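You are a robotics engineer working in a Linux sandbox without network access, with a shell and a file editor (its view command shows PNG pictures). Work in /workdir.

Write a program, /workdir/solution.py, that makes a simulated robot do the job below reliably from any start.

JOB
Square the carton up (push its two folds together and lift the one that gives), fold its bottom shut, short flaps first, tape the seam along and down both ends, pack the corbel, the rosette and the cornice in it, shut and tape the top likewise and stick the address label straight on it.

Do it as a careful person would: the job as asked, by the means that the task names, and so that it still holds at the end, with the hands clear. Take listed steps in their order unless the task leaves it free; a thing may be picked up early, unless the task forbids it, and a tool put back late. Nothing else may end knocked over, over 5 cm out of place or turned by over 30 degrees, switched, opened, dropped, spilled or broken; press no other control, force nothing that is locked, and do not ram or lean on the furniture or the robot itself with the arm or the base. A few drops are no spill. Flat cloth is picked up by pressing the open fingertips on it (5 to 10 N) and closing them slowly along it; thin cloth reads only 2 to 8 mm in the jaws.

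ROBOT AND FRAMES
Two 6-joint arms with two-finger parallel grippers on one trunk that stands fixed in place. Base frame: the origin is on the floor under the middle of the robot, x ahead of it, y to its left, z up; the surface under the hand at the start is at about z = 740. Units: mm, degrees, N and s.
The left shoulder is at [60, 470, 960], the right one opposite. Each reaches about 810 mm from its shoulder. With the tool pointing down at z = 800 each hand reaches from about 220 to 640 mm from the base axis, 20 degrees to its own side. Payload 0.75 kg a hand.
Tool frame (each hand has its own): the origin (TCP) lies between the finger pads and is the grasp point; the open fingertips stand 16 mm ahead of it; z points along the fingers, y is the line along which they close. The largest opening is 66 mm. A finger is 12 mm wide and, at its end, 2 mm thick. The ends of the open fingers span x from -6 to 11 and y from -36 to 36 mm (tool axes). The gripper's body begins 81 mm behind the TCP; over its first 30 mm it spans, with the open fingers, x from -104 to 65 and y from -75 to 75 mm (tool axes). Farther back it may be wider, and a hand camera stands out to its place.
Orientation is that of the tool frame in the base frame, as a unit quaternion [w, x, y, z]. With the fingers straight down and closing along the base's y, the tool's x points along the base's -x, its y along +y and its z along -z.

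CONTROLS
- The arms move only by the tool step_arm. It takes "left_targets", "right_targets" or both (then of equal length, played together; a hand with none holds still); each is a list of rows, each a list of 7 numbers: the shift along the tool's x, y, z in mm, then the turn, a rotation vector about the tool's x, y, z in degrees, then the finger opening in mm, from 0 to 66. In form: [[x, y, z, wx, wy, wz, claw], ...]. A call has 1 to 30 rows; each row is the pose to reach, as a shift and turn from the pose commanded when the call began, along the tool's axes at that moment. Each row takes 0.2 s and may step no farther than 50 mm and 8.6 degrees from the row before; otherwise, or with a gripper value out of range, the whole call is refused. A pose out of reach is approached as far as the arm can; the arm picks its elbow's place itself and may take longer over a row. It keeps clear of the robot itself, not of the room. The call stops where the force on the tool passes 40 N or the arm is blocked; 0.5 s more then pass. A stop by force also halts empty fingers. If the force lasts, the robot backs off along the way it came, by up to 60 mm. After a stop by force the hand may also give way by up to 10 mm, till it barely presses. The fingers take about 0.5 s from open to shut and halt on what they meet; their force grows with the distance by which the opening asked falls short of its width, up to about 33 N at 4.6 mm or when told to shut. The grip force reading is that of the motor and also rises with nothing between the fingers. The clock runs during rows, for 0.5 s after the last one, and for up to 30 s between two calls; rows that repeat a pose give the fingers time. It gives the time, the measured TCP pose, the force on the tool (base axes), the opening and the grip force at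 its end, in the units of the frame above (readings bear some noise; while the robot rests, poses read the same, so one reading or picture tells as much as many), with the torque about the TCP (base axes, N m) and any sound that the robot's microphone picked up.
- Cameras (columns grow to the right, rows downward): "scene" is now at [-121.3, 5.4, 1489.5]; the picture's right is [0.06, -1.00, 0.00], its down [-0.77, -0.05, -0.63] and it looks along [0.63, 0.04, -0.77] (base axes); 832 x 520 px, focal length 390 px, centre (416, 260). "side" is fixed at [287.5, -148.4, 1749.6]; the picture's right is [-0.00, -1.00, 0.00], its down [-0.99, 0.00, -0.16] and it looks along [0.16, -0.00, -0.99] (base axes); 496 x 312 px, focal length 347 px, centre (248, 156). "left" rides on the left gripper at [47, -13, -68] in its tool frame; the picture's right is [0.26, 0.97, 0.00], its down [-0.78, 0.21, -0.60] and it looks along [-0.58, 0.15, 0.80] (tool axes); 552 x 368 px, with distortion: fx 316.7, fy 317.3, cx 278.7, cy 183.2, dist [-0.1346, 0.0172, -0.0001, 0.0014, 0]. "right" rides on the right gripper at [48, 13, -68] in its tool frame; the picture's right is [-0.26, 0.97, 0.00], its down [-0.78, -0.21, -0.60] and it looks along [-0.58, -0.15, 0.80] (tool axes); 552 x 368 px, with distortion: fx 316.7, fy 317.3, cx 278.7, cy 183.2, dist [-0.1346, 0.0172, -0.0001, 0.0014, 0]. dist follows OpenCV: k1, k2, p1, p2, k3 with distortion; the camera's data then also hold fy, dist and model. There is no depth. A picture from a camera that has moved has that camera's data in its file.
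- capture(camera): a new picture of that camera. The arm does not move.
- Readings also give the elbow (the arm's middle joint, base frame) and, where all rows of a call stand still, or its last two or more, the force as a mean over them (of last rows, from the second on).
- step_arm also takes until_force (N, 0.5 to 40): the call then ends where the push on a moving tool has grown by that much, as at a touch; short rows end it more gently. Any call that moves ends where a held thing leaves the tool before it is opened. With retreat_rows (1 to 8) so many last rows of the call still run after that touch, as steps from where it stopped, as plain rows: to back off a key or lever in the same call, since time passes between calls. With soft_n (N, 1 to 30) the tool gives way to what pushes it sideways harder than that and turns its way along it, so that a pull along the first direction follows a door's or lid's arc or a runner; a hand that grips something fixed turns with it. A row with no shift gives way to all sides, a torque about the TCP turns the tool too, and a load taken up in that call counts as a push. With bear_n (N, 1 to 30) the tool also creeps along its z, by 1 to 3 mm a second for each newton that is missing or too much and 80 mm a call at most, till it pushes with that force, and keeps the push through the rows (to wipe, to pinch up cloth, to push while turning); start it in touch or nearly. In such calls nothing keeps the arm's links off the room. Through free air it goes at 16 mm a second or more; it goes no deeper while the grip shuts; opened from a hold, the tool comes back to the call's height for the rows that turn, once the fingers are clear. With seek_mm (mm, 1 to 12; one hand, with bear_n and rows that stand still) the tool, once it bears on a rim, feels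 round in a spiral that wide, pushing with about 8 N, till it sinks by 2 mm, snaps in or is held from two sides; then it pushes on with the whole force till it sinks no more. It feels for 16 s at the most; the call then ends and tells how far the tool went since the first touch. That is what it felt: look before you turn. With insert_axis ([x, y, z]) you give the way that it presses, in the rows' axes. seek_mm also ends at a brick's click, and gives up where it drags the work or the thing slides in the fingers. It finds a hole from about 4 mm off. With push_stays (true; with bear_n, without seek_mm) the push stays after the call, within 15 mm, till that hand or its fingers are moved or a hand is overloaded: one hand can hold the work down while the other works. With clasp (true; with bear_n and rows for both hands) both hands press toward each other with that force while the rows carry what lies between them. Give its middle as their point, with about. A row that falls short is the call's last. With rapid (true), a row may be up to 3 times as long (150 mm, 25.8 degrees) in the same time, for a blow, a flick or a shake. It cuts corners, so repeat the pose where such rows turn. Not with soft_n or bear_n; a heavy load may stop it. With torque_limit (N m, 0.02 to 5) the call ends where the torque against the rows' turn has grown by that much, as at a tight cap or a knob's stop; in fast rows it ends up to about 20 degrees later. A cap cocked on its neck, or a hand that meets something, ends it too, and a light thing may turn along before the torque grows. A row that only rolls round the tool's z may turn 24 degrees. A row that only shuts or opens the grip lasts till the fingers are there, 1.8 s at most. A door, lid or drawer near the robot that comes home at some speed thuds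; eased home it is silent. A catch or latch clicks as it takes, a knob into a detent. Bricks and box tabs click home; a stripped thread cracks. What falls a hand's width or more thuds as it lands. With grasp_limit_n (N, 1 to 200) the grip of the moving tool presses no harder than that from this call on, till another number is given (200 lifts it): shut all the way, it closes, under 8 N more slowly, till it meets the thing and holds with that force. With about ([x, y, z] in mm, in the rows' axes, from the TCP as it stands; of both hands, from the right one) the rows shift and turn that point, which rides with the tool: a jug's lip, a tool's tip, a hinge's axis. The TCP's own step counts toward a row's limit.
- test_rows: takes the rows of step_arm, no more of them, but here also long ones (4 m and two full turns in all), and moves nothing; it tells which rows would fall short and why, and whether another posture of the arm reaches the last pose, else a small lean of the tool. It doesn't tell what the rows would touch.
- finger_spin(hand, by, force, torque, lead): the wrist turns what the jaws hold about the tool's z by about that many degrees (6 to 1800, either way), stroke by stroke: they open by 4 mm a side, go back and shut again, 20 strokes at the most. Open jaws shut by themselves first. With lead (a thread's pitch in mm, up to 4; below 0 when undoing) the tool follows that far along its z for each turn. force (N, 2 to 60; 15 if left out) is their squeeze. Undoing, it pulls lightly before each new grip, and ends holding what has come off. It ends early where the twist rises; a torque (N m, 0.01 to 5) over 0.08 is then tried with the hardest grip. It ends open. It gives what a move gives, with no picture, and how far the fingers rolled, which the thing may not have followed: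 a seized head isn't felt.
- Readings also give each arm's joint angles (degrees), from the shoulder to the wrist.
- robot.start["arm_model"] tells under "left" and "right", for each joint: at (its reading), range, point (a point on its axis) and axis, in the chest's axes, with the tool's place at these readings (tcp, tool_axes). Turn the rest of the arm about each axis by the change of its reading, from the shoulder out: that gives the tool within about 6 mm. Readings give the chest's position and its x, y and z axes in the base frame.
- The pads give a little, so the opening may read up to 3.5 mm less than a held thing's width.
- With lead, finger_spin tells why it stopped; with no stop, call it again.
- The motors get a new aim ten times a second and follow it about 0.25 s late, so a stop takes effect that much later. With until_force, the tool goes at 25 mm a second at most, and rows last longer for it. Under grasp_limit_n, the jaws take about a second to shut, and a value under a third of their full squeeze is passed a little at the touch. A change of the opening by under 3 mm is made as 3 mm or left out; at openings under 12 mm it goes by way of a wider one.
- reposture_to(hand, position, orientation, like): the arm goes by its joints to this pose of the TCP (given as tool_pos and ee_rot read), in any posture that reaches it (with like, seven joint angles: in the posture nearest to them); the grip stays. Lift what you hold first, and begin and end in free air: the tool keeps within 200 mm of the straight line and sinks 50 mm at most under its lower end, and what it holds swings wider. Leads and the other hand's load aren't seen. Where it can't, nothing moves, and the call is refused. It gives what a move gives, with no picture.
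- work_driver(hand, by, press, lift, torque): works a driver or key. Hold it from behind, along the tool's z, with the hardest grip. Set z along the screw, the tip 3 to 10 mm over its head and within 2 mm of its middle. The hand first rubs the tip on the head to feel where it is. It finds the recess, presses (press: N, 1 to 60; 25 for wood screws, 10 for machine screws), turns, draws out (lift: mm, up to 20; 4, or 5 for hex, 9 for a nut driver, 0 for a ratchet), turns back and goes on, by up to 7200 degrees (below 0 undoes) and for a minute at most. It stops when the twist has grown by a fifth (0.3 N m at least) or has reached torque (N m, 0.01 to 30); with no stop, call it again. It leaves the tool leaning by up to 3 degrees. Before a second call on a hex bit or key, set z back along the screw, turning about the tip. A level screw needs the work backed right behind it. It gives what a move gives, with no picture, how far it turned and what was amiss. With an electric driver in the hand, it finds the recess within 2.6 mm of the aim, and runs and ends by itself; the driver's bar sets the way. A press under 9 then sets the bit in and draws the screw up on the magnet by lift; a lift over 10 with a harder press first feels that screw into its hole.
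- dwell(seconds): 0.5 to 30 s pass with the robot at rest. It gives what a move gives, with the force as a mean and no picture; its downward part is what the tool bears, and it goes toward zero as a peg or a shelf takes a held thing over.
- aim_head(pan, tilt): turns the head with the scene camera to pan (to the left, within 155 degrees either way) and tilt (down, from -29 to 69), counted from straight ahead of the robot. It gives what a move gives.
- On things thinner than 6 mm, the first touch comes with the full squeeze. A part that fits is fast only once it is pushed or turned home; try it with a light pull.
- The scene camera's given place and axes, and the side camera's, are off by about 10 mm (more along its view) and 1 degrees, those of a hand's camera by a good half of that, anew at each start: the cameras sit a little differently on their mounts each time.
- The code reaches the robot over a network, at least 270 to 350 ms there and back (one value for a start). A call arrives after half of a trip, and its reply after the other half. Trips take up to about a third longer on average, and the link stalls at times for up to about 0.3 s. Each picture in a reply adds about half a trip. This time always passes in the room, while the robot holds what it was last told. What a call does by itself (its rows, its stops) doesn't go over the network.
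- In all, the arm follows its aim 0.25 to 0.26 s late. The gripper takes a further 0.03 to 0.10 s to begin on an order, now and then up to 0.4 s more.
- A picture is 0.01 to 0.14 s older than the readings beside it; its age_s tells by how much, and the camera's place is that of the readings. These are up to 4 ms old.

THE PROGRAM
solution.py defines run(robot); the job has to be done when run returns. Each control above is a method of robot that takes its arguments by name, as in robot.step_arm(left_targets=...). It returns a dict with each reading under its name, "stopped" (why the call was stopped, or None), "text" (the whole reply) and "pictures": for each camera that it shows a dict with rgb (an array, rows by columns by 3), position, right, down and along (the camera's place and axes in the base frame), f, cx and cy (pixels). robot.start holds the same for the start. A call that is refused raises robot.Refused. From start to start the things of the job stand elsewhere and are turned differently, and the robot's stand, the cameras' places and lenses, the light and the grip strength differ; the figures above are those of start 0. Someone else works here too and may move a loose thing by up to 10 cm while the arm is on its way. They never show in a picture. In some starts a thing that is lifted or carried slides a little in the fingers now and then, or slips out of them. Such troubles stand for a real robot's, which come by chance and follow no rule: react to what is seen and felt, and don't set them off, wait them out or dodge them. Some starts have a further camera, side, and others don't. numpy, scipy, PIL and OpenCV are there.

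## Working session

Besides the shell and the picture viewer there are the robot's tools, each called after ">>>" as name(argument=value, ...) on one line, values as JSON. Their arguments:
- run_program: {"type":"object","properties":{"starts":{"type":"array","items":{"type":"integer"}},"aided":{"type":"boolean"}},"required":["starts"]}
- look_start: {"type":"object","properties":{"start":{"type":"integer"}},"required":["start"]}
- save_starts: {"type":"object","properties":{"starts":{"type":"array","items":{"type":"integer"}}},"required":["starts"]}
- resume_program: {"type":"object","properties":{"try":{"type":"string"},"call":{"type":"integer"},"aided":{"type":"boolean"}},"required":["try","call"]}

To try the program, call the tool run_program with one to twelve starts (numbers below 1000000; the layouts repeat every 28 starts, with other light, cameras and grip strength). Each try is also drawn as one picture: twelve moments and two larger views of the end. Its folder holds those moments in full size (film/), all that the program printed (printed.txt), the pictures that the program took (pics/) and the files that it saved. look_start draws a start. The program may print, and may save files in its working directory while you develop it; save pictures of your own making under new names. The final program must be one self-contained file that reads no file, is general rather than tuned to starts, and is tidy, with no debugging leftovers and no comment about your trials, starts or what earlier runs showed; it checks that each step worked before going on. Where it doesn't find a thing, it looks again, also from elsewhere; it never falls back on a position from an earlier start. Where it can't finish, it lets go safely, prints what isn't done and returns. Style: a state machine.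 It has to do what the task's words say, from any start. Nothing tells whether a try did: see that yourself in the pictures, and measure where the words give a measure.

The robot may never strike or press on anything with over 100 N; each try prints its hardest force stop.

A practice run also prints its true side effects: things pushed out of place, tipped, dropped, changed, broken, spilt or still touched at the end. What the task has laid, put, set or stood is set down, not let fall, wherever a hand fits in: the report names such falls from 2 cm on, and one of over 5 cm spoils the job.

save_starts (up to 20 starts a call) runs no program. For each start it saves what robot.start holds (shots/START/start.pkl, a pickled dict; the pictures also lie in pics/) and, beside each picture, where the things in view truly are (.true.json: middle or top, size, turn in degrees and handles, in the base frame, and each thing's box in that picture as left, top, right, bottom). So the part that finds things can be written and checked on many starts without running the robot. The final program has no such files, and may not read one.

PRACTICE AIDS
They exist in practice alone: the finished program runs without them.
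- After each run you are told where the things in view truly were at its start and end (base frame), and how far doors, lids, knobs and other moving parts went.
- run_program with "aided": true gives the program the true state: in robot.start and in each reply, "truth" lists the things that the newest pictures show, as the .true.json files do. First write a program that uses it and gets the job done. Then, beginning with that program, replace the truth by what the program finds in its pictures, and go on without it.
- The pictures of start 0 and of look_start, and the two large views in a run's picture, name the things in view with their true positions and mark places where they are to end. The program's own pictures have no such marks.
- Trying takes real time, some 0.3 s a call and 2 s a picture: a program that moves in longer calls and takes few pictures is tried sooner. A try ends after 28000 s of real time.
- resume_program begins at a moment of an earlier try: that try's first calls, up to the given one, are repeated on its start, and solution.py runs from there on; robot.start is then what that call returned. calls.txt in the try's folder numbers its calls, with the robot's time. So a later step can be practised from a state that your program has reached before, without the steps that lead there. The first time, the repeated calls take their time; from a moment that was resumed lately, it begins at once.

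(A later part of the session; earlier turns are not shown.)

```bash
cd /workdir; mkdir -p tmp; cat > tmp/summ.py <<'E'
import json,glob,pickle
for s in range(28):
    th={}
    for f in glob.glob(f'shots/{s}/pics/*.true.json'):
        for t in json.load(open(f))['things']: th[t['name']]=t
    d=pickle.load(open(f'shots/{s}/start.pkl','rb'))
    print('==',s,list(d['pictures']),d['left_tool_pos'],d['right_tool_pos'],d['chest position'],d['head pan, tilt'])
    for n,t in sorted(th.items()):
        if 'flap' in n or 'wall' in n: continue
        print('   ',n,t.get('centre',t.get('top')),t.get('size'),t.get('yaw'),t.get('handles',''))
    print('    ',[ (n[7:],t['centre']) for n,t in sorted(th.items()) if 'wall' in n])
E
python3 tmp/summ.py
```

```text
== 0 ['scene', 'right', 'left', 'side'] [284.7, 46.7, 1057.5] [394.7, -352.3, 978.3] [-0.1, -0.0, 960.0] [3.6, 50.7]
    address label [635.0, -415.0, 815.0] [76.0, 114.0, 0.0] -90.0 
    carton [440.0, -190.0, 742.0] [210.0, 96.0, 4.0] -90.0 
    carton inside [398.0, -190.0, 818.0] [198.0, 138.0] -90.0 
    corbel [402.0, -53.0, 765.0] [85.0, 48.0, 50.0] 178.0 
    cornice [544.0, 94.0, 757.0] [110.0, 44.0, 34.0] 46.0 
    label feeder [661.0, -415.0, 777.0] [120.0, 118.0, 75.0] -90.0 
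    red tape gun [448.0, -571.0, 769.0] [307.0, 125.0, 58.0] 2.0 [[356.0, -592.0, 769.0]]
    rosette [329.0, 88.0, 751.0] [52.0, 52.0, 22.0] 141.0 
     [('back wall', [440.0, -340.0, 751.0]), ('left wall', [440.0, -160.0, 748.0])]
== 1 ['scene', 'right', 'left', 'side'] [339.5, 93.9, 1041.8] [363.7, -204.1, 1052.0] [-0.0, 0.1, 960.2] [5.7, 52.2]
    address label [685.0, -365.0, 815.0] [76.0, 114.0, 0.0] -90.0 
    brass wing nut [490.0, 228.0, 750.0] [42.0, 16.0, 20.0] -90.0 
    carton [490.0, -140.0, 742.0] [210.0, 96.0, 4.0] -90.0 
    carton inside [448.0, -140.0, 818.0] [198.0, 138.0] -90.0 
    cheek block [410.0, 298.0, 760.0] [30.0, 64.0, 40.0] -90.0 
    corbel [469.0, 24.0, 765.0] [85.0, 48.0, 50.0] 97.0 
    cornice [613.0, 31.0, 757.0] [110.0, 44.0, 34.0] -149.0 
    green pillar [505.0, 300.0, 789.0] [24.0, 24.0, 75.0] -90.0 
    rosette [401.0, 153.0, 751.0] [52.0, 52.0, 22.0] 155.0 
     [('back wall', [490.0, -290.0, 751.0]), ('left wall', [490.0, -110.0, 748.0])]
== 2 ['scene', 'right', 'left', 'side'] [283.6, 53.5, 1058.1] [354.5, -294.5, 1029.1] [-0.1, -0.1, 960.0] [-20.0, 53.1]
    address label [631.0, -391.0, 815.0] [76.0, 114.0, 0.0] -93.0 
    brass wing nut [320.0, 228.0, 750.0] [42.0, 16.0, 20.0] -90.0 
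    carton [430.0, -142.0, 742.0] [210.0, 96.0, 4.0] -98.0 
    carton inside [389.0, -136.0, 818.0] [198.0, 138.0] -98.0 
    corbel [248.0, 121.0, 765.0] [85.0, 48.0, 50.0] 62.0 
    cornice [598.0, -45.0, 757.0] [110.0, 44.0, 34.0] -84.0 
    red tape gun [385.0, -496.0, 769.0] [307.0, 125.0, 58.0] -2.0 [[290.0, -509.0, 769.0]]
    rosette [432.0, 38.0, 751.0] [52.0, 52.0, 22.0] -77.0 
     [('back wall', [409.0, -291.0, 751.0]), ('left wall', [435.0, -112.0, 748.0])]
== 3 ['scene', 'right', 'left', 'side'] [352.3, 18.1, 1007.1] [343.7, -359.7, 1053.1] [0.0, -0.0, 960.0] [-11.8, 60.4]
    address label [589.0, -370.0, 815.0] [76.0, 114.0, 0.0] -94.0 
    brass wing nut [390.0, 228.0, 750.0] [42.0, 16.0, 20.0] -90.0 
    carton [412.0, -198.0, 742.0] [210.0, 96.0, 4.0] -89.0 
    carton inside [370.0, -199.0, 818.0] [198.0, 138.0] -89.0 
    corbel [264.0, -5.0, 765.0] [85.0, 48.0, 50.0] -118.0 
    cornice [368.0, 100.0, 757.0] [110.0, 44.0, 34.0] -101.0 
    push knob [475.0, 230.0, 763.0] [38.0, 38.0, 47.0] -90.0 
    red tape gun [406.0, -546.0, 769.0] [307.0, 125.0, 58.0] 2.0 [[313.0, -566.0, 769.0]]
    rosette [456.0, -22.0, 751.0] [52.0, 52.0, 22.0] -55.0 
     [('back wall', [415.0, -348.0, 751.0]), ('left wall', [411.0, -168.0, 748.0])]
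== 4 ['scene', 'right', 'left', 'side'] [351.6, 19.2, 988.7] [304.0, -339.2, 1022.8] [-0.0, -0.0, 960.1] [-7.5, 57.3]
    address label [614.0, -449.0, 815.0] [76.0, 114.0, 0.0] -93.0 
    brass wing nut [390.0, 178.0, 750.0] [42.0, 16.0, 20.0] -90.0 
    carton [312.0, -167.0, 742.0] [210.0, 96.0, 4.0] -96.0 
    carton inside [270.0, -162.0, 818.0] [198.0, 138.0] -96.0 
    corbel [574.0, -78.0, 765.0] [85.0, 48.0, 50.0] 24.0 
    cornice [452.0, 85.0, 757.0] [110.0, 44.0, 34.0] -101.0 
    green pillar [405.0, 250.0, 789.0] [24.0, 24.0, 75.0] -90.0 
    push knob [475.0, 180.0, 763.0] [38.0, 38.0, 47.0] -90.0 
    rosette [258.0, 95.0, 751.0] [52.0, 52.0, 22.0] -159.0 
     [('back wall', [295.0, -316.0, 751.0]), ('left wall', [315.0, -137.0, 748.0])]
== 5 ['scene', 'right', 'left', 'side'] [283.0, 55.2, 1065.4] [342.6, -238.5, 1027.7] [0.0, 0.0, 959.8] [-4.0, 59.2]
    address label [617.0, -387.0, 815.0] [76.0, 114.0, 0.0] -74.0 
    brass wing nut [390.0, 228.0, 750.0] [42.0, 16.0, 20.0] -90.0 
    carton inside [260.0, -63.0, 818.0] [198.0, 138.0] -78.0 
    corbel [563.0, -39.0, 765.0] [85.0, 48.0, 50.0] -95.0 
    cornice [559.0, -196.0, 757.0] [110.0, 44.0, 34.0] -62.0 
    red tape gun [376.0, -496.0, 769.0] [307.0, 125.0, 58.0] 5.0 [[284.0, -521.0, 769.0]]
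    rosette [322.0, 123.0, 751.0] [52.0, 52.0, 22.0] 142.0 
     [('back wall', [331.0, -201.0, 751.0]), ('left wall', [295.0, -25.0, 748.0])]
== 6 ['scene', 'right', 'left', 'side'] [344.8, 73.0, 1023.9] [361.7, -207.9, 1057.9] [0.0, -0.1, 960.0] [-26.3, 48.6]
    address label [585.0, -365.0, 815.0] [76.0, 114.0, 0.0] -90.0 
    brass wing nut [390.0, 228.0, 750.0] [42.0, 16.0, 20.0] -90.0 
    carton [390.0, -140.0, 742.0] [210.0, 96.0, 4.0] -90.0 
    carton inside [348.0, -140.0, 818.0] [198.0, 138.0] -90.0 
    corbel [280.0, 93.0, 765.0] [85.0, 48.0, 50.0] -57.0 
    cornice [587.0, 16.0, 757.0] [110.0, 44.0, 34.0] 3.0 
    green pillar [405.0, 300.0, 789.0] [24.0, 24.0, 75.0] -90.0 
    push knob [475.0, 230.0, 763.0] [38.0, 38.0, 47.0] -90.0 
    rosette [495.0, 129.0, 751.0] [52.0, 52.0, 22.0] 53.0 
     [('back wall', [390.0, -290.0, 751.0]), ('left wall', [390.0, -110.0, 748.0])]
== 7 ['scene', 'right', 'left', 'side'] [346.1, 65.9, 997.0] [347.3, -231.9, 1059.2] [-0.0, 0.1, 960.0] [-6.2, 50.4]
    address label [566.0, -309.0, 815.0] [76.0, 114.0, 0.0] -89.0 
    brass wing nut [390.0, 228.0, 750.0] [42.0, 16.0, 20.0] -90.0 
    carton [400.0, -112.0, 742.0] [210.0, 96.0, 4.0] -89.0 
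    carton inside [358.0, -113.0, 818.0] [198.0, 138.0] -89.0 
    corbel [320.0, 49.0, 765.0] [85.0, 48.0, 50.0] 177.0 
    cornice [527.0, 83.0, 757.0] [110.0, 44.0, 34.0] -180.0 
    green pillar [405.0, 300.0, 789.0] [24.0, 24.0, 75.0] -90.0 
    push knob [475.0, 230.0, 763.0] [38.0, 38.0, 47.0] -90.0 
    rosette [410.0, 153.0, 751.0] [52.0, 52.0, 22.0] -79.0 
     [('back wall', [403.0, -262.0, 751.0]), ('left wall', [399.0, -82.0, 748.0])]
== 8 ['scene', 'right', 'left', 'side'] [281.3, 62.3, 1055.0] [349.3, -228.4, 1007.4] [-0.1, 0.1, 959.9] [-13.8, 54.2]
    address label [667.0, -334.0, 815.0] [76.0, 114.0, 0.0] -96.0 
    brass wing nut [420.0, 228.0, 750.0] [42.0, 16.0, 20.0] -90.0 
    carton [446.0, -159.0, 742.0] [210.0, 96.0, 4.0] -80.0 
    carton inside [404.0, -166.0, 818.0] [198.0, 138.0] -80.0 
    cheek block [410.0, 298.0, 760.0] [30.0, 64.0, 40.0] -90.0 
    corbel [387.0, 52.0, 765.0] [85.0, 48.0, 50.0] 120.0 
    cornice [494.0, 118.0, 757.0] [110.0, 44.0, 34.0] -78.0 
    rosette [588.0, 13.0, 751.0] [52.0, 52.0, 22.0] -171.0 
     [('back wall', [471.0, -307.0, 751.0]), ('left wall', [441.0, -129.0, 748.0])]
== 9 ['scene', 'right', 'left', 'side'] [337.3, 103.1, 994.9] [346.4, -296.4, 1076.3] [-0.1, -0.1, 959.9] [-9.5, 41.3]
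    address label [630.0, -376.0, 815.0] [76.0, 114.0, 0.0] -83.0 
    brass wing nut [390.0, 228.0, 750.0] [42.0, 16.0, 20.0] -90.0 
    carton [397.0, -114.0, 742.0] [210.0, 96.0, 4.0] -69.0 
    carton inside [358.0, -129.0, 818.0] [198.0, 138.0] -69.0 
    cheek block [310.0, 298.0, 760.0] [30.0, 64.0, 40.0] -90.0 
    corbel [348.0, 84.0, 765.0] [85.0, 48.0, 50.0] -112.0 
    cornice [581.0, -1.0, 757.0] [110.0, 44.0, 34.0] 171.0 
    green pillar [405.0, 300.0, 789.0] [24.0, 24.0, 75.0] -90.0 
    push knob [475.0, 230.0, 763.0] [38.0, 38.0, 47.0] -90.0 
    rosette [470.0, 85.0, 751.0] [52.0, 52.0, 22.0] 92.0 
     [('back wall', [450.0, -254.0, 751.0]), ('left wall', [387.0, -86.0, 748.0])]
== 10 ['scene', 'right', 'left', 'side'] [285.2, 39.5, 1060.5] [418.8, -355.1, 990.7] [-0.1, -0.1, 960.0] [8.2, 47.5]
    address label [585.0, -365.0, 815.0] [76.0, 114.0, 0.0] -90.0 
    carton [390.0, -140.0, 742.0] [210.0, 96.0, 4.0] -90.0 
    carton inside [348.0, -140.0, 818.0] [198.0, 138.0] -90.0 
    corbel [260.0, 133.0, 765.0] [85.0, 48.0, 50.0] 87.0 
    cornice [566.0, -45.0, 757.0] [110.0, 44.0, 34.0] -115.0 
    label feeder [611.0, -365.0, 777.0] [120.0, 118.0, 75.0] -90.0 
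    red tape gun [398.0, -521.0, 769.0] [307.0, 125.0, 58.0] 2.0 [[306.0, -542.0, 769.0]]
    rosette [411.0, 87.0, 751.0] [52.0, 52.0, 22.0] -9.0 
     [('back wall', [390.0, -290.0, 751.0]), ('left wall', [390.0, -110.0, 748.0])]
== 11 ['scene', 'right', 'left', 'side'] [285.1, 38.2, 1046.1] [406.1, -300.3, 1062.3] [0.1, -0.1, 960.1] [-4.3, 52.9]
    address label [585.0, -365.0, 815.0] [76.0, 114.0, 0.0] -90.0 
    brass wing nut [390.0, 228.0, 750.0] [42.0, 16.0, 20.0] -90.0 
    carton [390.0, -140.0, 742.0] [210.0, 96.0, 4.0] -90.0 
    carton inside [348.0, -140.0, 818.0] [198.0, 138.0] -90.0 
    corbel [261.0, 84.0, 765.0] [85.0, 48.0, 50.0] 160.0 
    cornice [592.0, 1.0, 757.0] [110.0, 44.0, 34.0] 61.0 
    label feeder [611.0, -365.0, 777.0] [120.0, 118.0, 75.0] -90.0 
    rosette [420.0, 34.0, 751.0] [52.0, 52.0, 22.0] -112.0 
     [('back wall', [390.0, -290.0, 751.0]), ('left wall', [390.0, -110.0, 748.0])]
== 12 ['scene', 'right', 'left', 'side'] [288.4, -5.7, 1038.1] [443.3, -346.2, 1046.5] [0.0, -0.1, 959.9] [-16.6, 57.1]
    address label [585.0, -365.0, 815.0] [76.0, 114.0, 0.0] -90.0 
    carton [329.0, -154.0, 742.0] [210.0, 96.0, 4.0] -85.0 
    carton inside [288.0, -158.0, 818.0] [198.0, 138.0] -85.0 
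    corbel [561.0, -137.0, 765.0] [85.0, 48.0, 50.0] -156.0 
    cornice [274.0, 73.0, 757.0] [110.0, 44.0, 34.0] -72.0 
    label feeder [611.0, -365.0, 777.0] [120.0, 118.0, 75.0] -90.0 
    red tape gun [398.0, -521.0, 769.0] [307.0, 125.0, 58.0] 2.0 [[306.0, -542.0, 769.0]]
    rosette [573.0, 8.0, 751.0] [52.0, 52.0, 22.0] 160.0 
     [('back wall', [342.0, -303.0, 751.0]), ('left wall', [327.0, -124.0, 748.0])]
== 13 ['scene', 'right', 'left', 'side'] [348.0, 55.7, 1002.2] [364.3, -272.8, 1044.8] [0.0, -0.1, 960.0] [-17.8, 58.3]
    address label [585.0, -365.0, 815.0] [76.0, 114.0, 0.0] -90.0 
    brass wing nut [390.0, 228.0, 750.0] [42.0, 16.0, 20.0] -90.0 
    carton [390.0, -140.0, 742.0] [210.0, 96.0, 4.0] -90.0 
    carton inside [348.0, -140.0, 818.0] [198.0, 138.0] -90.0 
    corbel [271.0, 55.0, 765.0] [85.0, 48.0, 50.0] 111.0 
    cornice [527.0, 41.0, 757.0] [110.0, 44.0, 34.0] 85.0 
    push knob [475.0, 230.0, 763.0] [38.0, 38.0, 47.0] -90.0 
    rosette [327.0, 153.0, 751.0] [52.0, 52.0, 22.0] -141.0 
     [('back wall', [390.0, -290.0, 751.0]), ('left wall', [390.0, -110.0, 748.0])]
== 14 ['scene', 'right', 'left', 'side'] [349.5, 43.8, 1021.4] [424.9, -249.3, 979.8] [0.1, 0.1, 960.2] [-13.3, 42.7]
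    address label [702.0, -372.0, 815.0] [76.0, 114.0, 0.0] -94.0 
    brass wing nut [420.0, 228.0, 750.0] [42.0, 16.0, 20.0] -90.0 
    carton [454.0, -149.0, 742.0] [210.0, 96.0, 4.0] -94.0 
    carton inside [412.0, -147.0, 818.0] [198.0, 138.0] -94.0 
    corbel [384.0, 20.0, 765.0] [85.0, 48.0, 50.0] -176.0 
    cornice [457.0, 121.0, 757.0] [110.0, 44.0, 34.0] 43.0 
    red tape gun [474.0, -489.0, 769.0] [307.0, 125.0, 58.0] 7.0 [[383.0, -517.0, 769.0]]
    rosette [622.0, -7.0, 751.0] [52.0, 52.0, 22.0] 82.0 
     [('back wall', [444.0, -299.0, 751.0]), ('left wall', [456.0, -119.0, 748.0])]
== 15 ['scene', 'right', 'left', 'side'] [380.5, 639.9, 1044.4] [374.7, -345.4, 1064.7] [-0.1, -0.2, 959.9] [7.2, 46.7]
    address label [635.0, -365.0, 815.0] [76.0, 114.0, 0.0] -90.0 
    carton inside [398.0, -140.0, 818.0] [198.0, 138.0] -90.0 
    corbel [631.0, -51.0, 765.0] [85.0, 48.0, 50.0] -94.0 
    cornice [644.0, -221.0, 757.0] [110.0, 44.0, 34.0] -154.0 
    mould slipper [405.0, 560.0, 800.0] [280.0, 75.0, 121.0] -90.0 
    mould stock [485.0, 760.0, 811.0] [12.0, 240.0, 119.0] -90.0 
    packing piece [420.0, 880.0, 805.0] [8.0, 104.0, 90.0] -90.0 
    red pillar [455.0, 360.0, 784.0] [24.0, 24.0, 65.0] -90.0 
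    red tape gun [449.0, -521.0, 769.0] [307.0, 125.0, 58.0] 2.0 [[356.0, -542.0, 769.0]]
    rosette [560.0, 111.0, 751.0] [52.0, 52.0, 22.0] -10.0 
    zinc cornice profile [485.0, 820.0, 794.0] [2.0, 240.0, 85.0] -90.0 
     [('back wall', [440.0, -290.0, 751.0])]
== 16 ['scene', 'right', 'left', 'side'] [349.3, 45.2, 975.8] [342.6, -339.4, 1022.4] [0.1, 0.2, 960.0] [-21.2, 46.3]
    address label [615.0, -380.0, 815.0] [76.0, 114.0, 0.0] -101.0 
    brass wing nut [390.0, 228.0, 750.0] [42.0, 16.0, 20.0] -90.0 
    carton [344.0, -169.0, 742.0] [210.0, 96.0, 4.0] -79.0 
    carton inside [302.0, -177.0, 818.0] [198.0, 138.0] -79.0 
    corbel [394.0, 68.0, 765.0] [85.0, 48.0, 50.0] -35.0 
    cornice [557.0, -24.0, 757.0] [110.0, 44.0, 34.0] 139.0 
    push knob [475.0, 230.0, 763.0] [38.0, 38.0, 47.0] -90.0 
    red tape gun [384.0, -504.0, 769.0] [307.0, 125.0, 58.0] 9.0 [[295.0, -536.0, 769.0]]
    rosette [463.0, 159.0, 751.0] [52.0, 52.0, 22.0] -11.0 
     [('back wall', [373.0, -316.0, 751.0]), ('left wall', [338.0, -140.0, 748.0])]
== 17 ['scene', 'right', 'left', 'side'] [273.9, 91.9, 1069.9] [362.6, -207.1, 1026.2] [0.1, 0.1, 960.1] [3.4, 59.0]
    address label [627.0, -389.0, 815.0] [76.0, 114.0, 0.0] -93.0 
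    brass wing nut [320.0, 228.0, 750.0] [42.0, 16.0, 20.0] -90.0 
    carton [397.0, -106.0, 742.0] [210.0, 96.0, 4.0] -80.0 
    carton inside [355.0, -113.0, 818.0] [198.0, 138.0] -80.0 
    corbel [592.0, 59.0, 765.0] [85.0, 48.0, 50.0] -117.0 
    cornice [418.0, 132.0, 757.0] [110.0, 44.0, 34.0] 150.0 
    red tape gun [404.0, -468.0, 769.0] [307.0, 125.0, 58.0] 8.0 [[314.0, -498.0, 769.0]]
    rosette [294.0, 133.0, 751.0] [52.0, 52.0, 22.0] -31.0 
     [('back wall', [424.0, -253.0, 751.0]), ('left wall', [391.0, -76.0, 748.0])]
== 18 ['scene', 'right', 'left', 'side'] [287.2, 19.6, 1043.3] [342.9, -237.8, 1037.0] [0.1, -0.0, 960.2] [-24.7, 49.3]
    address label [571.0, -373.0, 815.0] [76.0, 114.0, 0.0] -91.0 
    brass wing nut [390.0, 228.0, 750.0] [42.0, 16.0, 20.0] -90.0 
    carton [353.0, -146.0, 742.0] [210.0, 96.0, 4.0] -86.0 
    carton inside [311.0, -149.0, 818.0] [198.0, 138.0] -86.0 
    corbel [323.0, 41.0, 765.0] [85.0, 48.0, 50.0] 164.0 
    cornice [586.0, 67.0, 757.0] [110.0, 44.0, 34.0] -127.0 
    rosette [447.0, 113.0, 751.0] [52.0, 52.0, 22.0] -139.0 
     [('back wall', [362.0, -296.0, 751.0]), ('left wall', [351.0, -116.0, 748.0])]
== 19 ['scene', 'right', 'left', 'side'] [283.2, 53.5, 1051.8] [411.9, -285.7, 1009.1] [0.0, 0.0, 960.1] [-0.8, 59.3]
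    address label [643.0, -368.0, 815.0] [76.0, 114.0, 0.0] -90.0 
    brass wing nut [320.0, 228.0, 750.0] [42.0, 16.0, 20.0] -90.0 
    carton [302.0, -97.0, 742.0] [210.0, 96.0, 4.0] -94.0 
    carton inside [260.0, -95.0, 818.0] [198.0, 138.0] -94.0 
    corbel [256.0, 76.0, 765.0] [85.0, 48.0, 50.0] 123.0 
    cornice [503.0, 57.0, 757.0] [110.0, 44.0, 34.0] 152.0 
    red tape gun [373.0, -480.0, 769.0] [307.0, 125.0, 58.0] 9.0 [[283.0, -512.0, 769.0]]
    rosette [487.0, -159.0, 751.0] [52.0, 52.0, 22.0] 23.0 
     [('back wall', [292.0, -247.0, 751.0]), ('left wall', [303.0, -67.0, 748.0])]
== 20 ['scene', 'right', 'left', 'side'] [345.2, 71.2, 1024.6] [335.9, -248.7, 1027.2] [0.1, 0.0, 960.0] [-22.5, 55.9]
    address label [644.0, -379.0, 815.0] [76.0, 114.0, 0.0] -97.0 
    brass wing nut [390.0, 228.0, 750.0] [42.0, 16.0, 20.0] -90.0 
    carton inside [294.0, -160.0, 818.0] [198.0, 138.0] -59.0 
    corbel [288.0, 103.0, 765.0] [85.0, 48.0, 50.0] -72.0 
    cornice [588.0, -65.0, 757.0] [110.0, 44.0, 34.0] -89.0 
    green pillar [405.0, 300.0, 789.0] [24.0, 24.0, 75.0] -90.0 
    push knob [475.0, 230.0, 763.0] [38.0, 38.0, 47.0] -90.0 
    rosette [414.0, 141.0, 751.0] [52.0, 52.0, 22.0] 146.0 
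     [('back wall', [408.0, -266.0, 751.0]), ('left wall', [315.0, -112.0, 748.0])]
== 21 ['scene', 'right', 'left', 'side'] [349.4, 40.6, 1017.9] [395.2, -359.6, 1064.1] [0.0, 0.1, 960.0] [-22.2, 47.2]
    address label [617.0, -372.0, 815.0] [76.0, 114.0, 0.0] -101.0 
    brass wing nut [390.0, 228.0, 750.0] [42.0, 16.0, 20.0] -90.0 
    carton inside [293.0, -176.0, 818.0] [198.0, 138.0] -63.0 
    corbel [296.0, 36.0, 765.0] [85.0, 48.0, 50.0] -125.0 
    cornice [548.0, 73.0, 757.0] [110.0, 44.0, 34.0] -180.0 
    green pillar [405.0, 300.0, 789.0] [24.0, 24.0, 75.0] -90.0 
    push knob [475.0, 230.0, 763.0] [38.0, 38.0, 47.0] -90.0 
    red tape gun [395.0, -491.0, 769.0] [307.0, 125.0, 58.0] -11.0 [[300.0, -491.0, 769.0]]
    rosette [439.0, 129.0, 751.0] [52.0, 52.0, 22.0] 73.0 
     [('back wall', [398.0, -291.0, 751.0]), ('left wall', [317.0, -130.0, 748.0])]
== 22 ['scene', 'right', 'left', 'side'] [344.6, 70.9, 1013.6] [351.9, -225.0, 1048.2] [0.1, -0.1, 959.9] [-0.5, 44.7]
    address label [712.0, -310.0, 815.0] [76.0, 114.0, 0.0] -97.0 
    brass wing nut [540.0, 228.0, 750.0] [42.0, 16.0, 20.0] -90.0 
    carton [445.0, -141.0, 742.0] [210.0, 96.0, 4.0] -90.0 
    carton inside [403.0, -141.0, 818.0] [198.0, 138.0] -90.0 
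    cheek block [460.0, 298.0, 760.0] [30.0, 64.0, 40.0] -90.0 
    corbel [458.0, 19.0, 765.0] [85.0, 48.0, 50.0] -23.0 
    cornice [637.0, 111.0, 757.0] [110.0, 44.0, 34.0] 123.0 
    rosette [444.0, 149.0, 751.0] [52.0, 52.0, 22.0] -45.0 
     [('back wall', [445.0, -291.0, 751.0]), ('left wall', [445.0, -111.0, 748.0])]
== 23 ['scene', 'right', 'left', 'side'] [343.4, 79.4, 1023.4] [352.6, -289.7, 1006.1] [0.0, 0.2, 960.0] [-17.4, 45.0]
    address label [635.0, -365.0, 815.0] [76.0, 114.0, 0.0] -90.0 
    brass wing nut [440.0, 228.0, 750.0] [42.0, 16.0, 20.0] -90.0 
    carton [440.0, -140.0, 742.0] [210.0, 96.0, 4.0] -90.0 
    carton inside [398.0, -140.0, 818.0] [198.0, 138.0] -90.0 
    cheek block [360.0, 298.0, 760.0] [30.0, 64.0, 40.0] -90.0 
    corbel [297.0, 82.0, 765.0] [85.0, 48.0, 50.0] 132.0 
    cornice [612.0, 49.0, 757.0] [110.0, 44.0, 34.0] 116.0 
    green pillar [455.0, 300.0, 789.0] [24.0, 24.0, 75.0] -90.0 
    rosette [465.0, 151.0, 751.0] [52.0, 52.0, 22.0] -62.0 
     [('back wall', [440.0, -290.0, 751.0]), ('left wall', [440.0, -110.0, 748.0])]
== 24 ['scene', 'right', 'left', 'side'] [348.6, 50.6, 974.5] [343.4, -237.5, 1024.0] [0.1, 0.0, 960.0] [-1.3, 60.7]
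    address label [585.0, -365.0, 815.0] [76.0, 114.0, 0.0] -90.0 
    brass wing nut [390.0, 228.0, 750.0] [42.0, 16.0, 20.0] -90.0 
    carton [390.0, -140.0, 742.0] [210.0, 96.0, 4.0] -90.0 
    carton inside [348.0, -140.0, 818.0] [198.0, 138.0] -90.0 
    corbel [503.0, 147.0, 765.0] [85.0, 48.0, 50.0] -43.0 
    cornice [602.0, -53.0, 757.0] [110.0, 44.0, 34.0] 174.0 
    push knob [475.0, 230.0, 763.0] [38.0, 38.0, 47.0] -90.0 
    rosette [271.0, 65.0, 751.0] [52.0, 52.0, 22.0] -95.0 
     [('back wall', [390.0, -290.0, 751.0]), ('left wall', [390.0, -110.0, 748.0])]
== 25 ['scene', 'right', 'left', 'side'] [379.0, 642.0, 1035.3] [330.7, -305.6, 1043.6] [-0.0, -0.1, 960.0] [-17.8, 59.1]
    address label [585.0, -365.0, 815.0] [76.0, 114.0, 0.0] -90.0 
    carton inside [348.0, -140.0, 818.0] [198.0, 138.0] -90.0 
    corbel [242.0, 4.0, 765.0] [85.0, 48.0, 50.0] -2.0 
    cornice [509.0, 123.0, 757.0] [110.0, 44.0, 34.0] 42.0 
    mould slipper [355.0, 560.0, 800.0] [280.0, 75.0, 121.0] -90.0 
    mould stock [435.0, 760.0, 811.0] [12.0, 240.0, 119.0] -90.0 
    packing piece [370.0, 880.0, 805.0] [8.0, 104.0, 90.0] -90.0 
    red tape gun [398.0, -521.0, 769.0] [307.0, 125.0, 58.0] 2.0 [[306.0, -542.0, 769.0]]
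    rosette [615.0, -47.0, 751.0] [52.0, 52.0, 22.0] -108.0 
    zinc cornice profile [435.0, 820.0, 794.0] [2.0, 240.0, 85.0] -90.0 
     [('back wall', [390.0, -290.0, 751.0]), ('left wall', [390.0, -110.0, 748.0])]
== 26 ['scene', 'right', 'left', 'side'] [283.8, 52.0, 1059.1] [387.1, -255.4, 1039.3] [0.2, 0.1, 960.1] [-0.8, 51.1]
    address label [635.0, -365.0, 815.0] [76.0, 114.0, 0.0] -90.0 
    brass wing nut [370.0, 228.0, 750.0] [42.0, 16.0, 20.0] -90.0 
    carton [440.0, -140.0, 742.0] [210.0, 96.0, 4.0] -90.0 
    carton inside [398.0, -140.0, 818.0] [198.0, 138.0] -90.0 
    corbel [318.0, 129.0, 765.0] [85.0, 48.0, 50.0] -47.0 
    cornice [557.0, 125.0, 757.0] [110.0, 44.0, 34.0] 162.0 
    red tape gun [448.0, -521.0, 769.0] [307.0, 125.0, 58.0] 2.0 [[356.0, -542.0, 769.0]]
    rosette [663.0, -99.0, 751.0] [52.0, 52.0, 22.0] -153.0 
     [('back wall', [440.0, -290.0, 751.0]), ('left wall', [440.0, -110.0, 748.0])]
== 27 ['scene', 'right', 'left', 'side'] [282.6, 54.9, 1059.5] [415.5, -314.7, 989.2] [-0.0, 0.1, 960.0] [-0.9, 42.3]
    address label [670.0, -378.0, 815.0] [76.0, 114.0, 0.0] -98.0 
    carton [391.0, -169.0, 742.0] [210.0, 96.0, 4.0] -64.0 
    carton inside [353.0, -187.0, 818.0] [198.0, 138.0] -64.0 
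    corbel [426.0, 156.0, 765.0] [85.0, 48.0, 50.0] -10.0 
    cornice [654.0, -224.0, 757.0] [110.0, 44.0, 34.0] -132.0 
    label feeder [696.0, -381.0, 777.0] [120.0, 118.0, 75.0] -98.0 
    red tape gun [432.0, -497.0, 769.0] [307.0, 125.0, 58.0] 13.0 [[344.0, -535.0, 769.0]]
    rosette [550.0, 22.0, 751.0] [52.0, 52.0, 22.0] 14.0 
     [('back wall', [458.0, -303.0, 751.0]), ('left wall', [378.0, -142.0, 748.0])]
```

```bash
cd /workdir; cat > tmp/mont.py <<'E'
import sys
from PIL import Image, ImageDraw
def mont(files,out,cols=3,scale=1.0,crop=None,labels=None):
    ims=[Image.open(f).convert('RGB') if isinstance(f,str) else f for f in files]
    if crop: ims=[i.crop(crop) for i in ims]
    ims=[i.resize((int(i.width*scale),int(i.height*scale)),Image.LANCZOS) for i in ims]
    w=max(i.width for i in ims);h=max(i.height for i in ims)
    rows=(len(ims)+cols-1)//cols
    M=Image.new('RGB',(w*cols,h*rows))
    for k,i in enumerate(ims):
        ImageDraw.Draw(i).text((4,4),str(labels[k] if labels else k),fill=(255,255,0))
        M.paste(i,((k%cols)*w,(k//cols)*h))
    M.save(out)
E
cd tmp; python3 -c "
from mont import *
mont([f'../shots/{s}/pics/000_scene.png' for s in range(1,13)],'m1.png',3,0.75,labels=range(1,13))
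mont([f'../shots/{s}/pics/000_scene.png' for s in range(13,28)],'m2.png',3,0.75,labels=range(13,28))
"
```

```text
(no output)
```

View /workdir/tmp/m1.png

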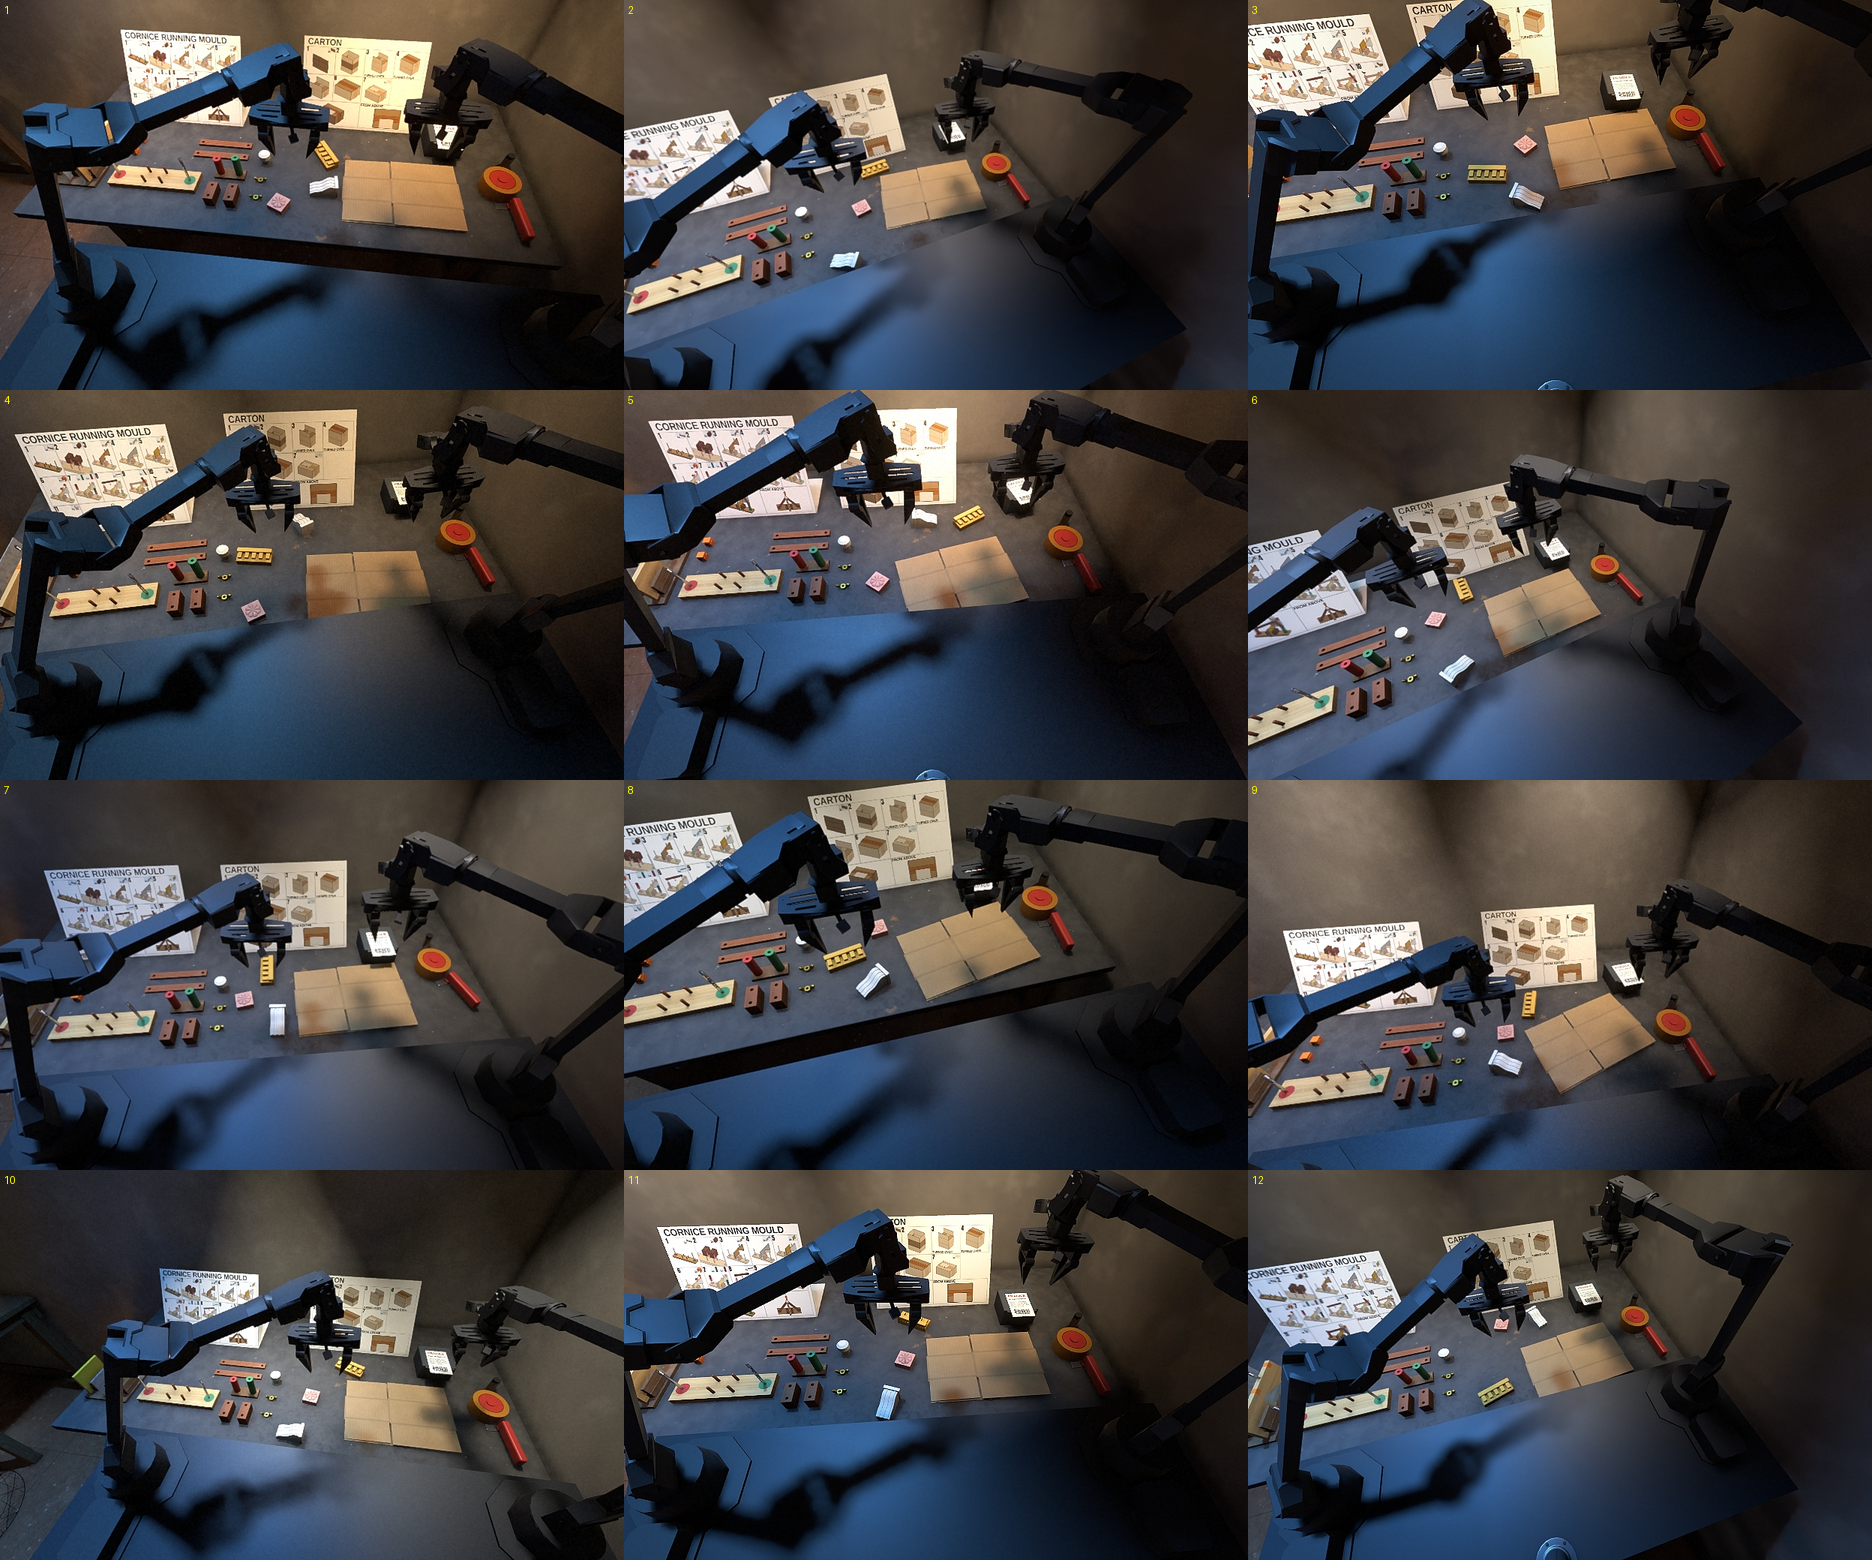

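```bash
cd /workdir; cat > solution.py <<'E'
import numpy as np, os, time
from scipy.spatial.transform import Rotation as Rot
def quat(R):
    q=Rot.from_matrix(R).as_quat(); return [float(q[3]),float(q[0]),float(q[1]),float(q[2])]
DOWN=np.diag([-1.,1,-1])
def ori(yaw=0,pitch=0,roll=0):
    return Rot.from_euler('z',yaw,degrees=True).as_matrix()@Rot.from_euler('y',-pitch,degrees=True).as_matrix()@DOWN@Rot.from_euler('z',roll,degrees=True).as_matrix()
def run(robot):
    print(os.getcwd(), os.listdir('.'), [a for a in dir(robot) if not a.startswith('_')])
    print(robot.start['truth'] if 'truth' in robot.start else None)
    t=time.time()
    r=robot.reposture_to(hand='left',position=[380,450,1050],orientation=quat(ori()))
    print(time.time()-t, r.keys(), r['text'])
    t=time.time()
    r=robot.reposture_to(hand='right',position=[640,-170,900],orientation=quat(ori(0,20)))
    print(time.time()-t,r['text'])
    t=time.time()
    r=robot.capture(camera='right')
    print(time.time()-t,r.keys(),r['text'])
    t=time.time()
    r=robot.step_arm(right_targets=[[0,0,-20,0,0,0,66],[0,0,-40,0,0,0,66]])
    print(time.time()-t,r.keys(),r['pictures'].keys(),r['text'])
    r=robot.test_rows(right_targets=[[0,0,-20,0,0,0,66],[-400,0,-40,0,0,0,66]])
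    print(r.keys(),r['text'])
    for p,o in [([560,-415,880],ori(0,0)),([480,-571,850],ori(0,-20)),([450,-500,800],ori(-90,10)),([380,-571,860],ori(0,-20))]:
        try:
            r=robot.reposture_to(hand='right',position=p,orientation=quat(o))
            print(p,r['text'])
            r=robot.capture(camera='right')
        except robot.Refused as e: print('refused',e)
    r=robot.aim_head(pan=-15,tilt=45); print(r['text'],r['pictures'].keys())
    r=robot.capture(camera='scene')
E
```

```text
(no output)
```

>>> run_program(starts=[0], aided=true)

```text
start 0: the program ran to its end; ended at 20 s after 15 calls; force stops 0; side effects: none; picture: runs/003_start0/film.png
truly, at the start (base frame, mm): carton middle [440.0, -190.0, 742.0], turned -90.0 degrees; corbel middle [402.0, -53.0, 765.0], turned 178.0 degrees; carton inside top [398.0, -190.0, 818.0], turned -90.0 degrees; rosette middle [329.0, 88.0, 751.0], turned 141.0 degrees; cornice middle [544.0, 94.0, 757.0], turned 46.0 degrees; address label middle [635.0, -415.0, 815.0], turned -90.0 degrees; carton back bottom flap middle [354.0, -340.0, 751.0], turned to 0.0 degrees (shut 90.0, open 0.0); carton back wall middle [440.0, -340.0, 751.0], turned to 178.0 degrees (shut 90.0, open 0.0); carton back top flap middle [526.0, -340.0, 751.0], turned to 0.0 degrees (shut 90.0, open 0.0); carton front bottom flap middle [354.0, -190.0, 742.0], turned to 0.0 degrees (shut 90.0, open 0.0); carton left bottom flap middle [358.0, -160.0, 748.0], turned to 0.0 degrees (shut 90.0, open 0.0); carton left wall middle [440.0, -160.0, 748.0], turned to 2.0 degrees (shut 90.0, open 0.0); red tape gun middle [448.0, -571.0, 769.0], turned 2.0 degrees; carton front top flap middle [526.0,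 -190.0, 742.0], turned to 0.0 degrees (shut 90.0, open 0.0); carton left top flap middle [522.0, -160.0, 748.0], turned to 0.0 degrees (shut 90.0, open 0.0); label feeder middle [661.0, -415.0, 777.0], turned -90.0 degrees
truly, at the end (base frame, mm): carton middle [440.0, -190.0, 742.0], turned -90.0 degrees; corbel middle [402.0, -53.0, 765.0], turned 178.0 degrees; carton inside top [398.0, -190.0, 818.0], turned -90.0 degrees; rosette middle [329.0, 88.0, 751.0], turned 141.0 degrees; cornice middle [544.0, 94.0, 757.0], turned 46.0 degrees; address label middle [635.0, -415.0, 815.0], turned -90.0 degrees; red tape gun middle [425.0, -580.0, 769.0], turned 34.0 degrees; carton right bottom flap middle [357.0, -370.0, 744.0], turned to -0.0 degrees (shut 90.0, open 0.0); carton back bottom flap middle [354.0, -340.0, 751.0], turned to 0.0 degrees (shut 90.0, open 0.0); carton back wall middle [440.0, -340.0, 751.0], turned to 178.0 degrees (shut 90.0, open 0.0); carton back top flap middle [526.0, -340.0, 751.0], turned to 0.0 degrees (shut 90.0, open 0.0); mould slipper middle [405.0, 510.0, 800.0], turned -90.0 degrees; red pillar middle [455.0, 310.0, 784.0], turned -90.0 degrees; cheek block middle [360.0, 310.0, 760.0], turned -90.0 degrees; green pillar middle [455.0, 250.0, 789.0], turned -90.0 degrees; label feeder middle [661.0, -415.0, 777.0], turned -90.0 degrees
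truly, parts that move: carton back bottom flap turns from 90 (shut) to 0 (open) degrees: 0 at the start, 0 to 0 on the way, 0 at the end; carton back wall turns from 90 (shut) to 0 (open) degrees: 178 at the start, 178 to 178 on the way, 178 at the end; carton back top flap turns from 90 (shut) to 0 (open) degrees: 0 at the start, 0 to 0 on the way, 0 at the end; carton front bottom flap turns from 90 (shut) to 0 (open) degrees: 0 at the start, 0 to 0 on the way, 0 at the end; carton left bottom flap turns from 90 (shut) to 0 (open) degrees: 0 at the start, 0 to 0 on the way, 0 at the end; carton left wall turns from 90 (shut) to 0 (open) degrees: 2 at the start, 2 to 2 on the way, 2 at the end; carton front top flap turns from 90 (shut) to 0 (open) degrees: 0 at the start, 0 to 0 on the way, 0 at the end; carton left top flap turns from 90 (shut) to 0 (open) degrees: 0 at the start, 0 to 0 on the way, 0 at the end
moment: [-0.03, -0.26, -0.01]
right_opening: 66.1
right_grasp_force: 0.1
right_joint angles: [-12.0, 37.1, 0.0, 78.2, -3.8, 84.5, -10.4]
right_elbow: [284.1, -517.1, 1163.0]
chest position: [-0.1, -0.0, 960.0]
chest axes: [[1.0, 0.0, 0.0], [0.0, 1.0, 0.0], [0.0, 0.0, 1.0]]
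head pan, tilt: [3.6, 50.7]
[450, -500, 800] clock: 14.0
left_tool_pos: [380.3, 449.0, 1042.7]
left_ee_rot: [-0.011, 0.0, 1.0, 0.001]
left_ft_force: [4.6, -0.8, 0.7]
left_moment: [-0.02, 0.08, 0.04]
left_opening: 66.1
left_grasp_force: 0.0
left_joint angles: [3.7, -6.3, 0.0, 100.5, 0.0, 87.1, 3.7]
left_elbow: [86.1, 468.2, 1265.0]
right_tool_pos: [454.4, -510.3, 804.3]
right_ee_rot: [0.069, 0.715, 0.693, -0.06]
right_ft_force: [6.3, -3.2, 13.0]
right_moment: [0.03, -0.18, -0.17]
right_opening: 65.8
right_grasp_force: 0.0
right_joint angles: [-0.6, 24.1, 0.0, 109.9, -14.5, 46.2, 101.3]
right_elbow: [236.9, -472.0, 1209.0]
chest position: [-0.3, 0.1, 960.0]
chest axes: [[1.0, 0.0, 0.0003], [0.0, 1.0, -0.0002], [-0.0003, 0.0002, 1.0]]
head pan, tilt: [3.6, 50.7]
[380, -571, 860] clock: 17.0
left_tool_pos: [380.1, 449.1, 1042.8]
left_ee_rot: [-0.011, 0.0, 1.0, 0.001]
left_ft_force: [4.5, 0.0, 1.1]
left_moment: [-0.02, 0.09, 0.02]
left_opening: 66.1
left_grasp_force: 0.0
left_joint angles: [3.7, -6.3, 0.0, 100.5, 0.0, 87.1, 3.7]
left_elbow: [86.1, 468.2, 1265.0]
right_tool_pos: [374.0, -568.9, 848.7]
right_ee_rot: [-0.189, -0.002, 0.982, 0.003]
right_ft_force: [1.1, 0.6, -6.9]
right_moment: [-0.1, -0.26, 0.08]
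right_opening: 66.1
right_grasp_force: 0.1
right_joint angles: [-14.4, 21.2, 0.0, 106.6, -5.2, 73.5, -12.3]
right_elbow: [219.1, -511.1, 1218.0]
chest position: [-0.1, -0.0, 960.0]
chest axes: [[1.0, 0.0, 0.0], [0.0, 1.0, 0.0], [0.0, 0.0, 1.0]]
head pan, tilt: [3.6, 50.7]
clock: 19.1
left_tool_pos: [380.1, 449.1, 1042.9]
left_ee_rot: [-0.011, 0.0, 1.0, 0.001]
left_ft_force: [3.8, 0.1, 1.1]
left_moment: [0.02, 0.07, 0.04]
left_opening: 66.1
left_grasp_force: 0.1
left_joint angles: [3.7, -6.4, 0.0, 100.6, 0.0, 87.1, 3.7]
left_elbow: [86.1, 468.2, 1265.0]
right_tool_pos: [374.3, -568.9, 849.2]
right_ee_rot: [-0.188, -0.002, 0.982, 0.004]
right_ft_force: [2.0, -0.3, -5.0]
right_moment: [-0.12, -0.23, 0.06]
right_opening: 66.1
right_grasp_force: 0.1
right_joint angles: [-14.4, 21.1, 0.0, 106.6, -5.2, 73.6, -12.3]
right_elbow: [219.1, -511.1, 1218.0]
chest position: [-0.1, -0.0, 960.0]
chest axes: [[1.0, 0.0, 0.0], [0.0, 1.0, 0.0], [0.0, 0.0, 1.0]]
head pan, tilt: [-15.0, 45.0] dict_keys([])
```

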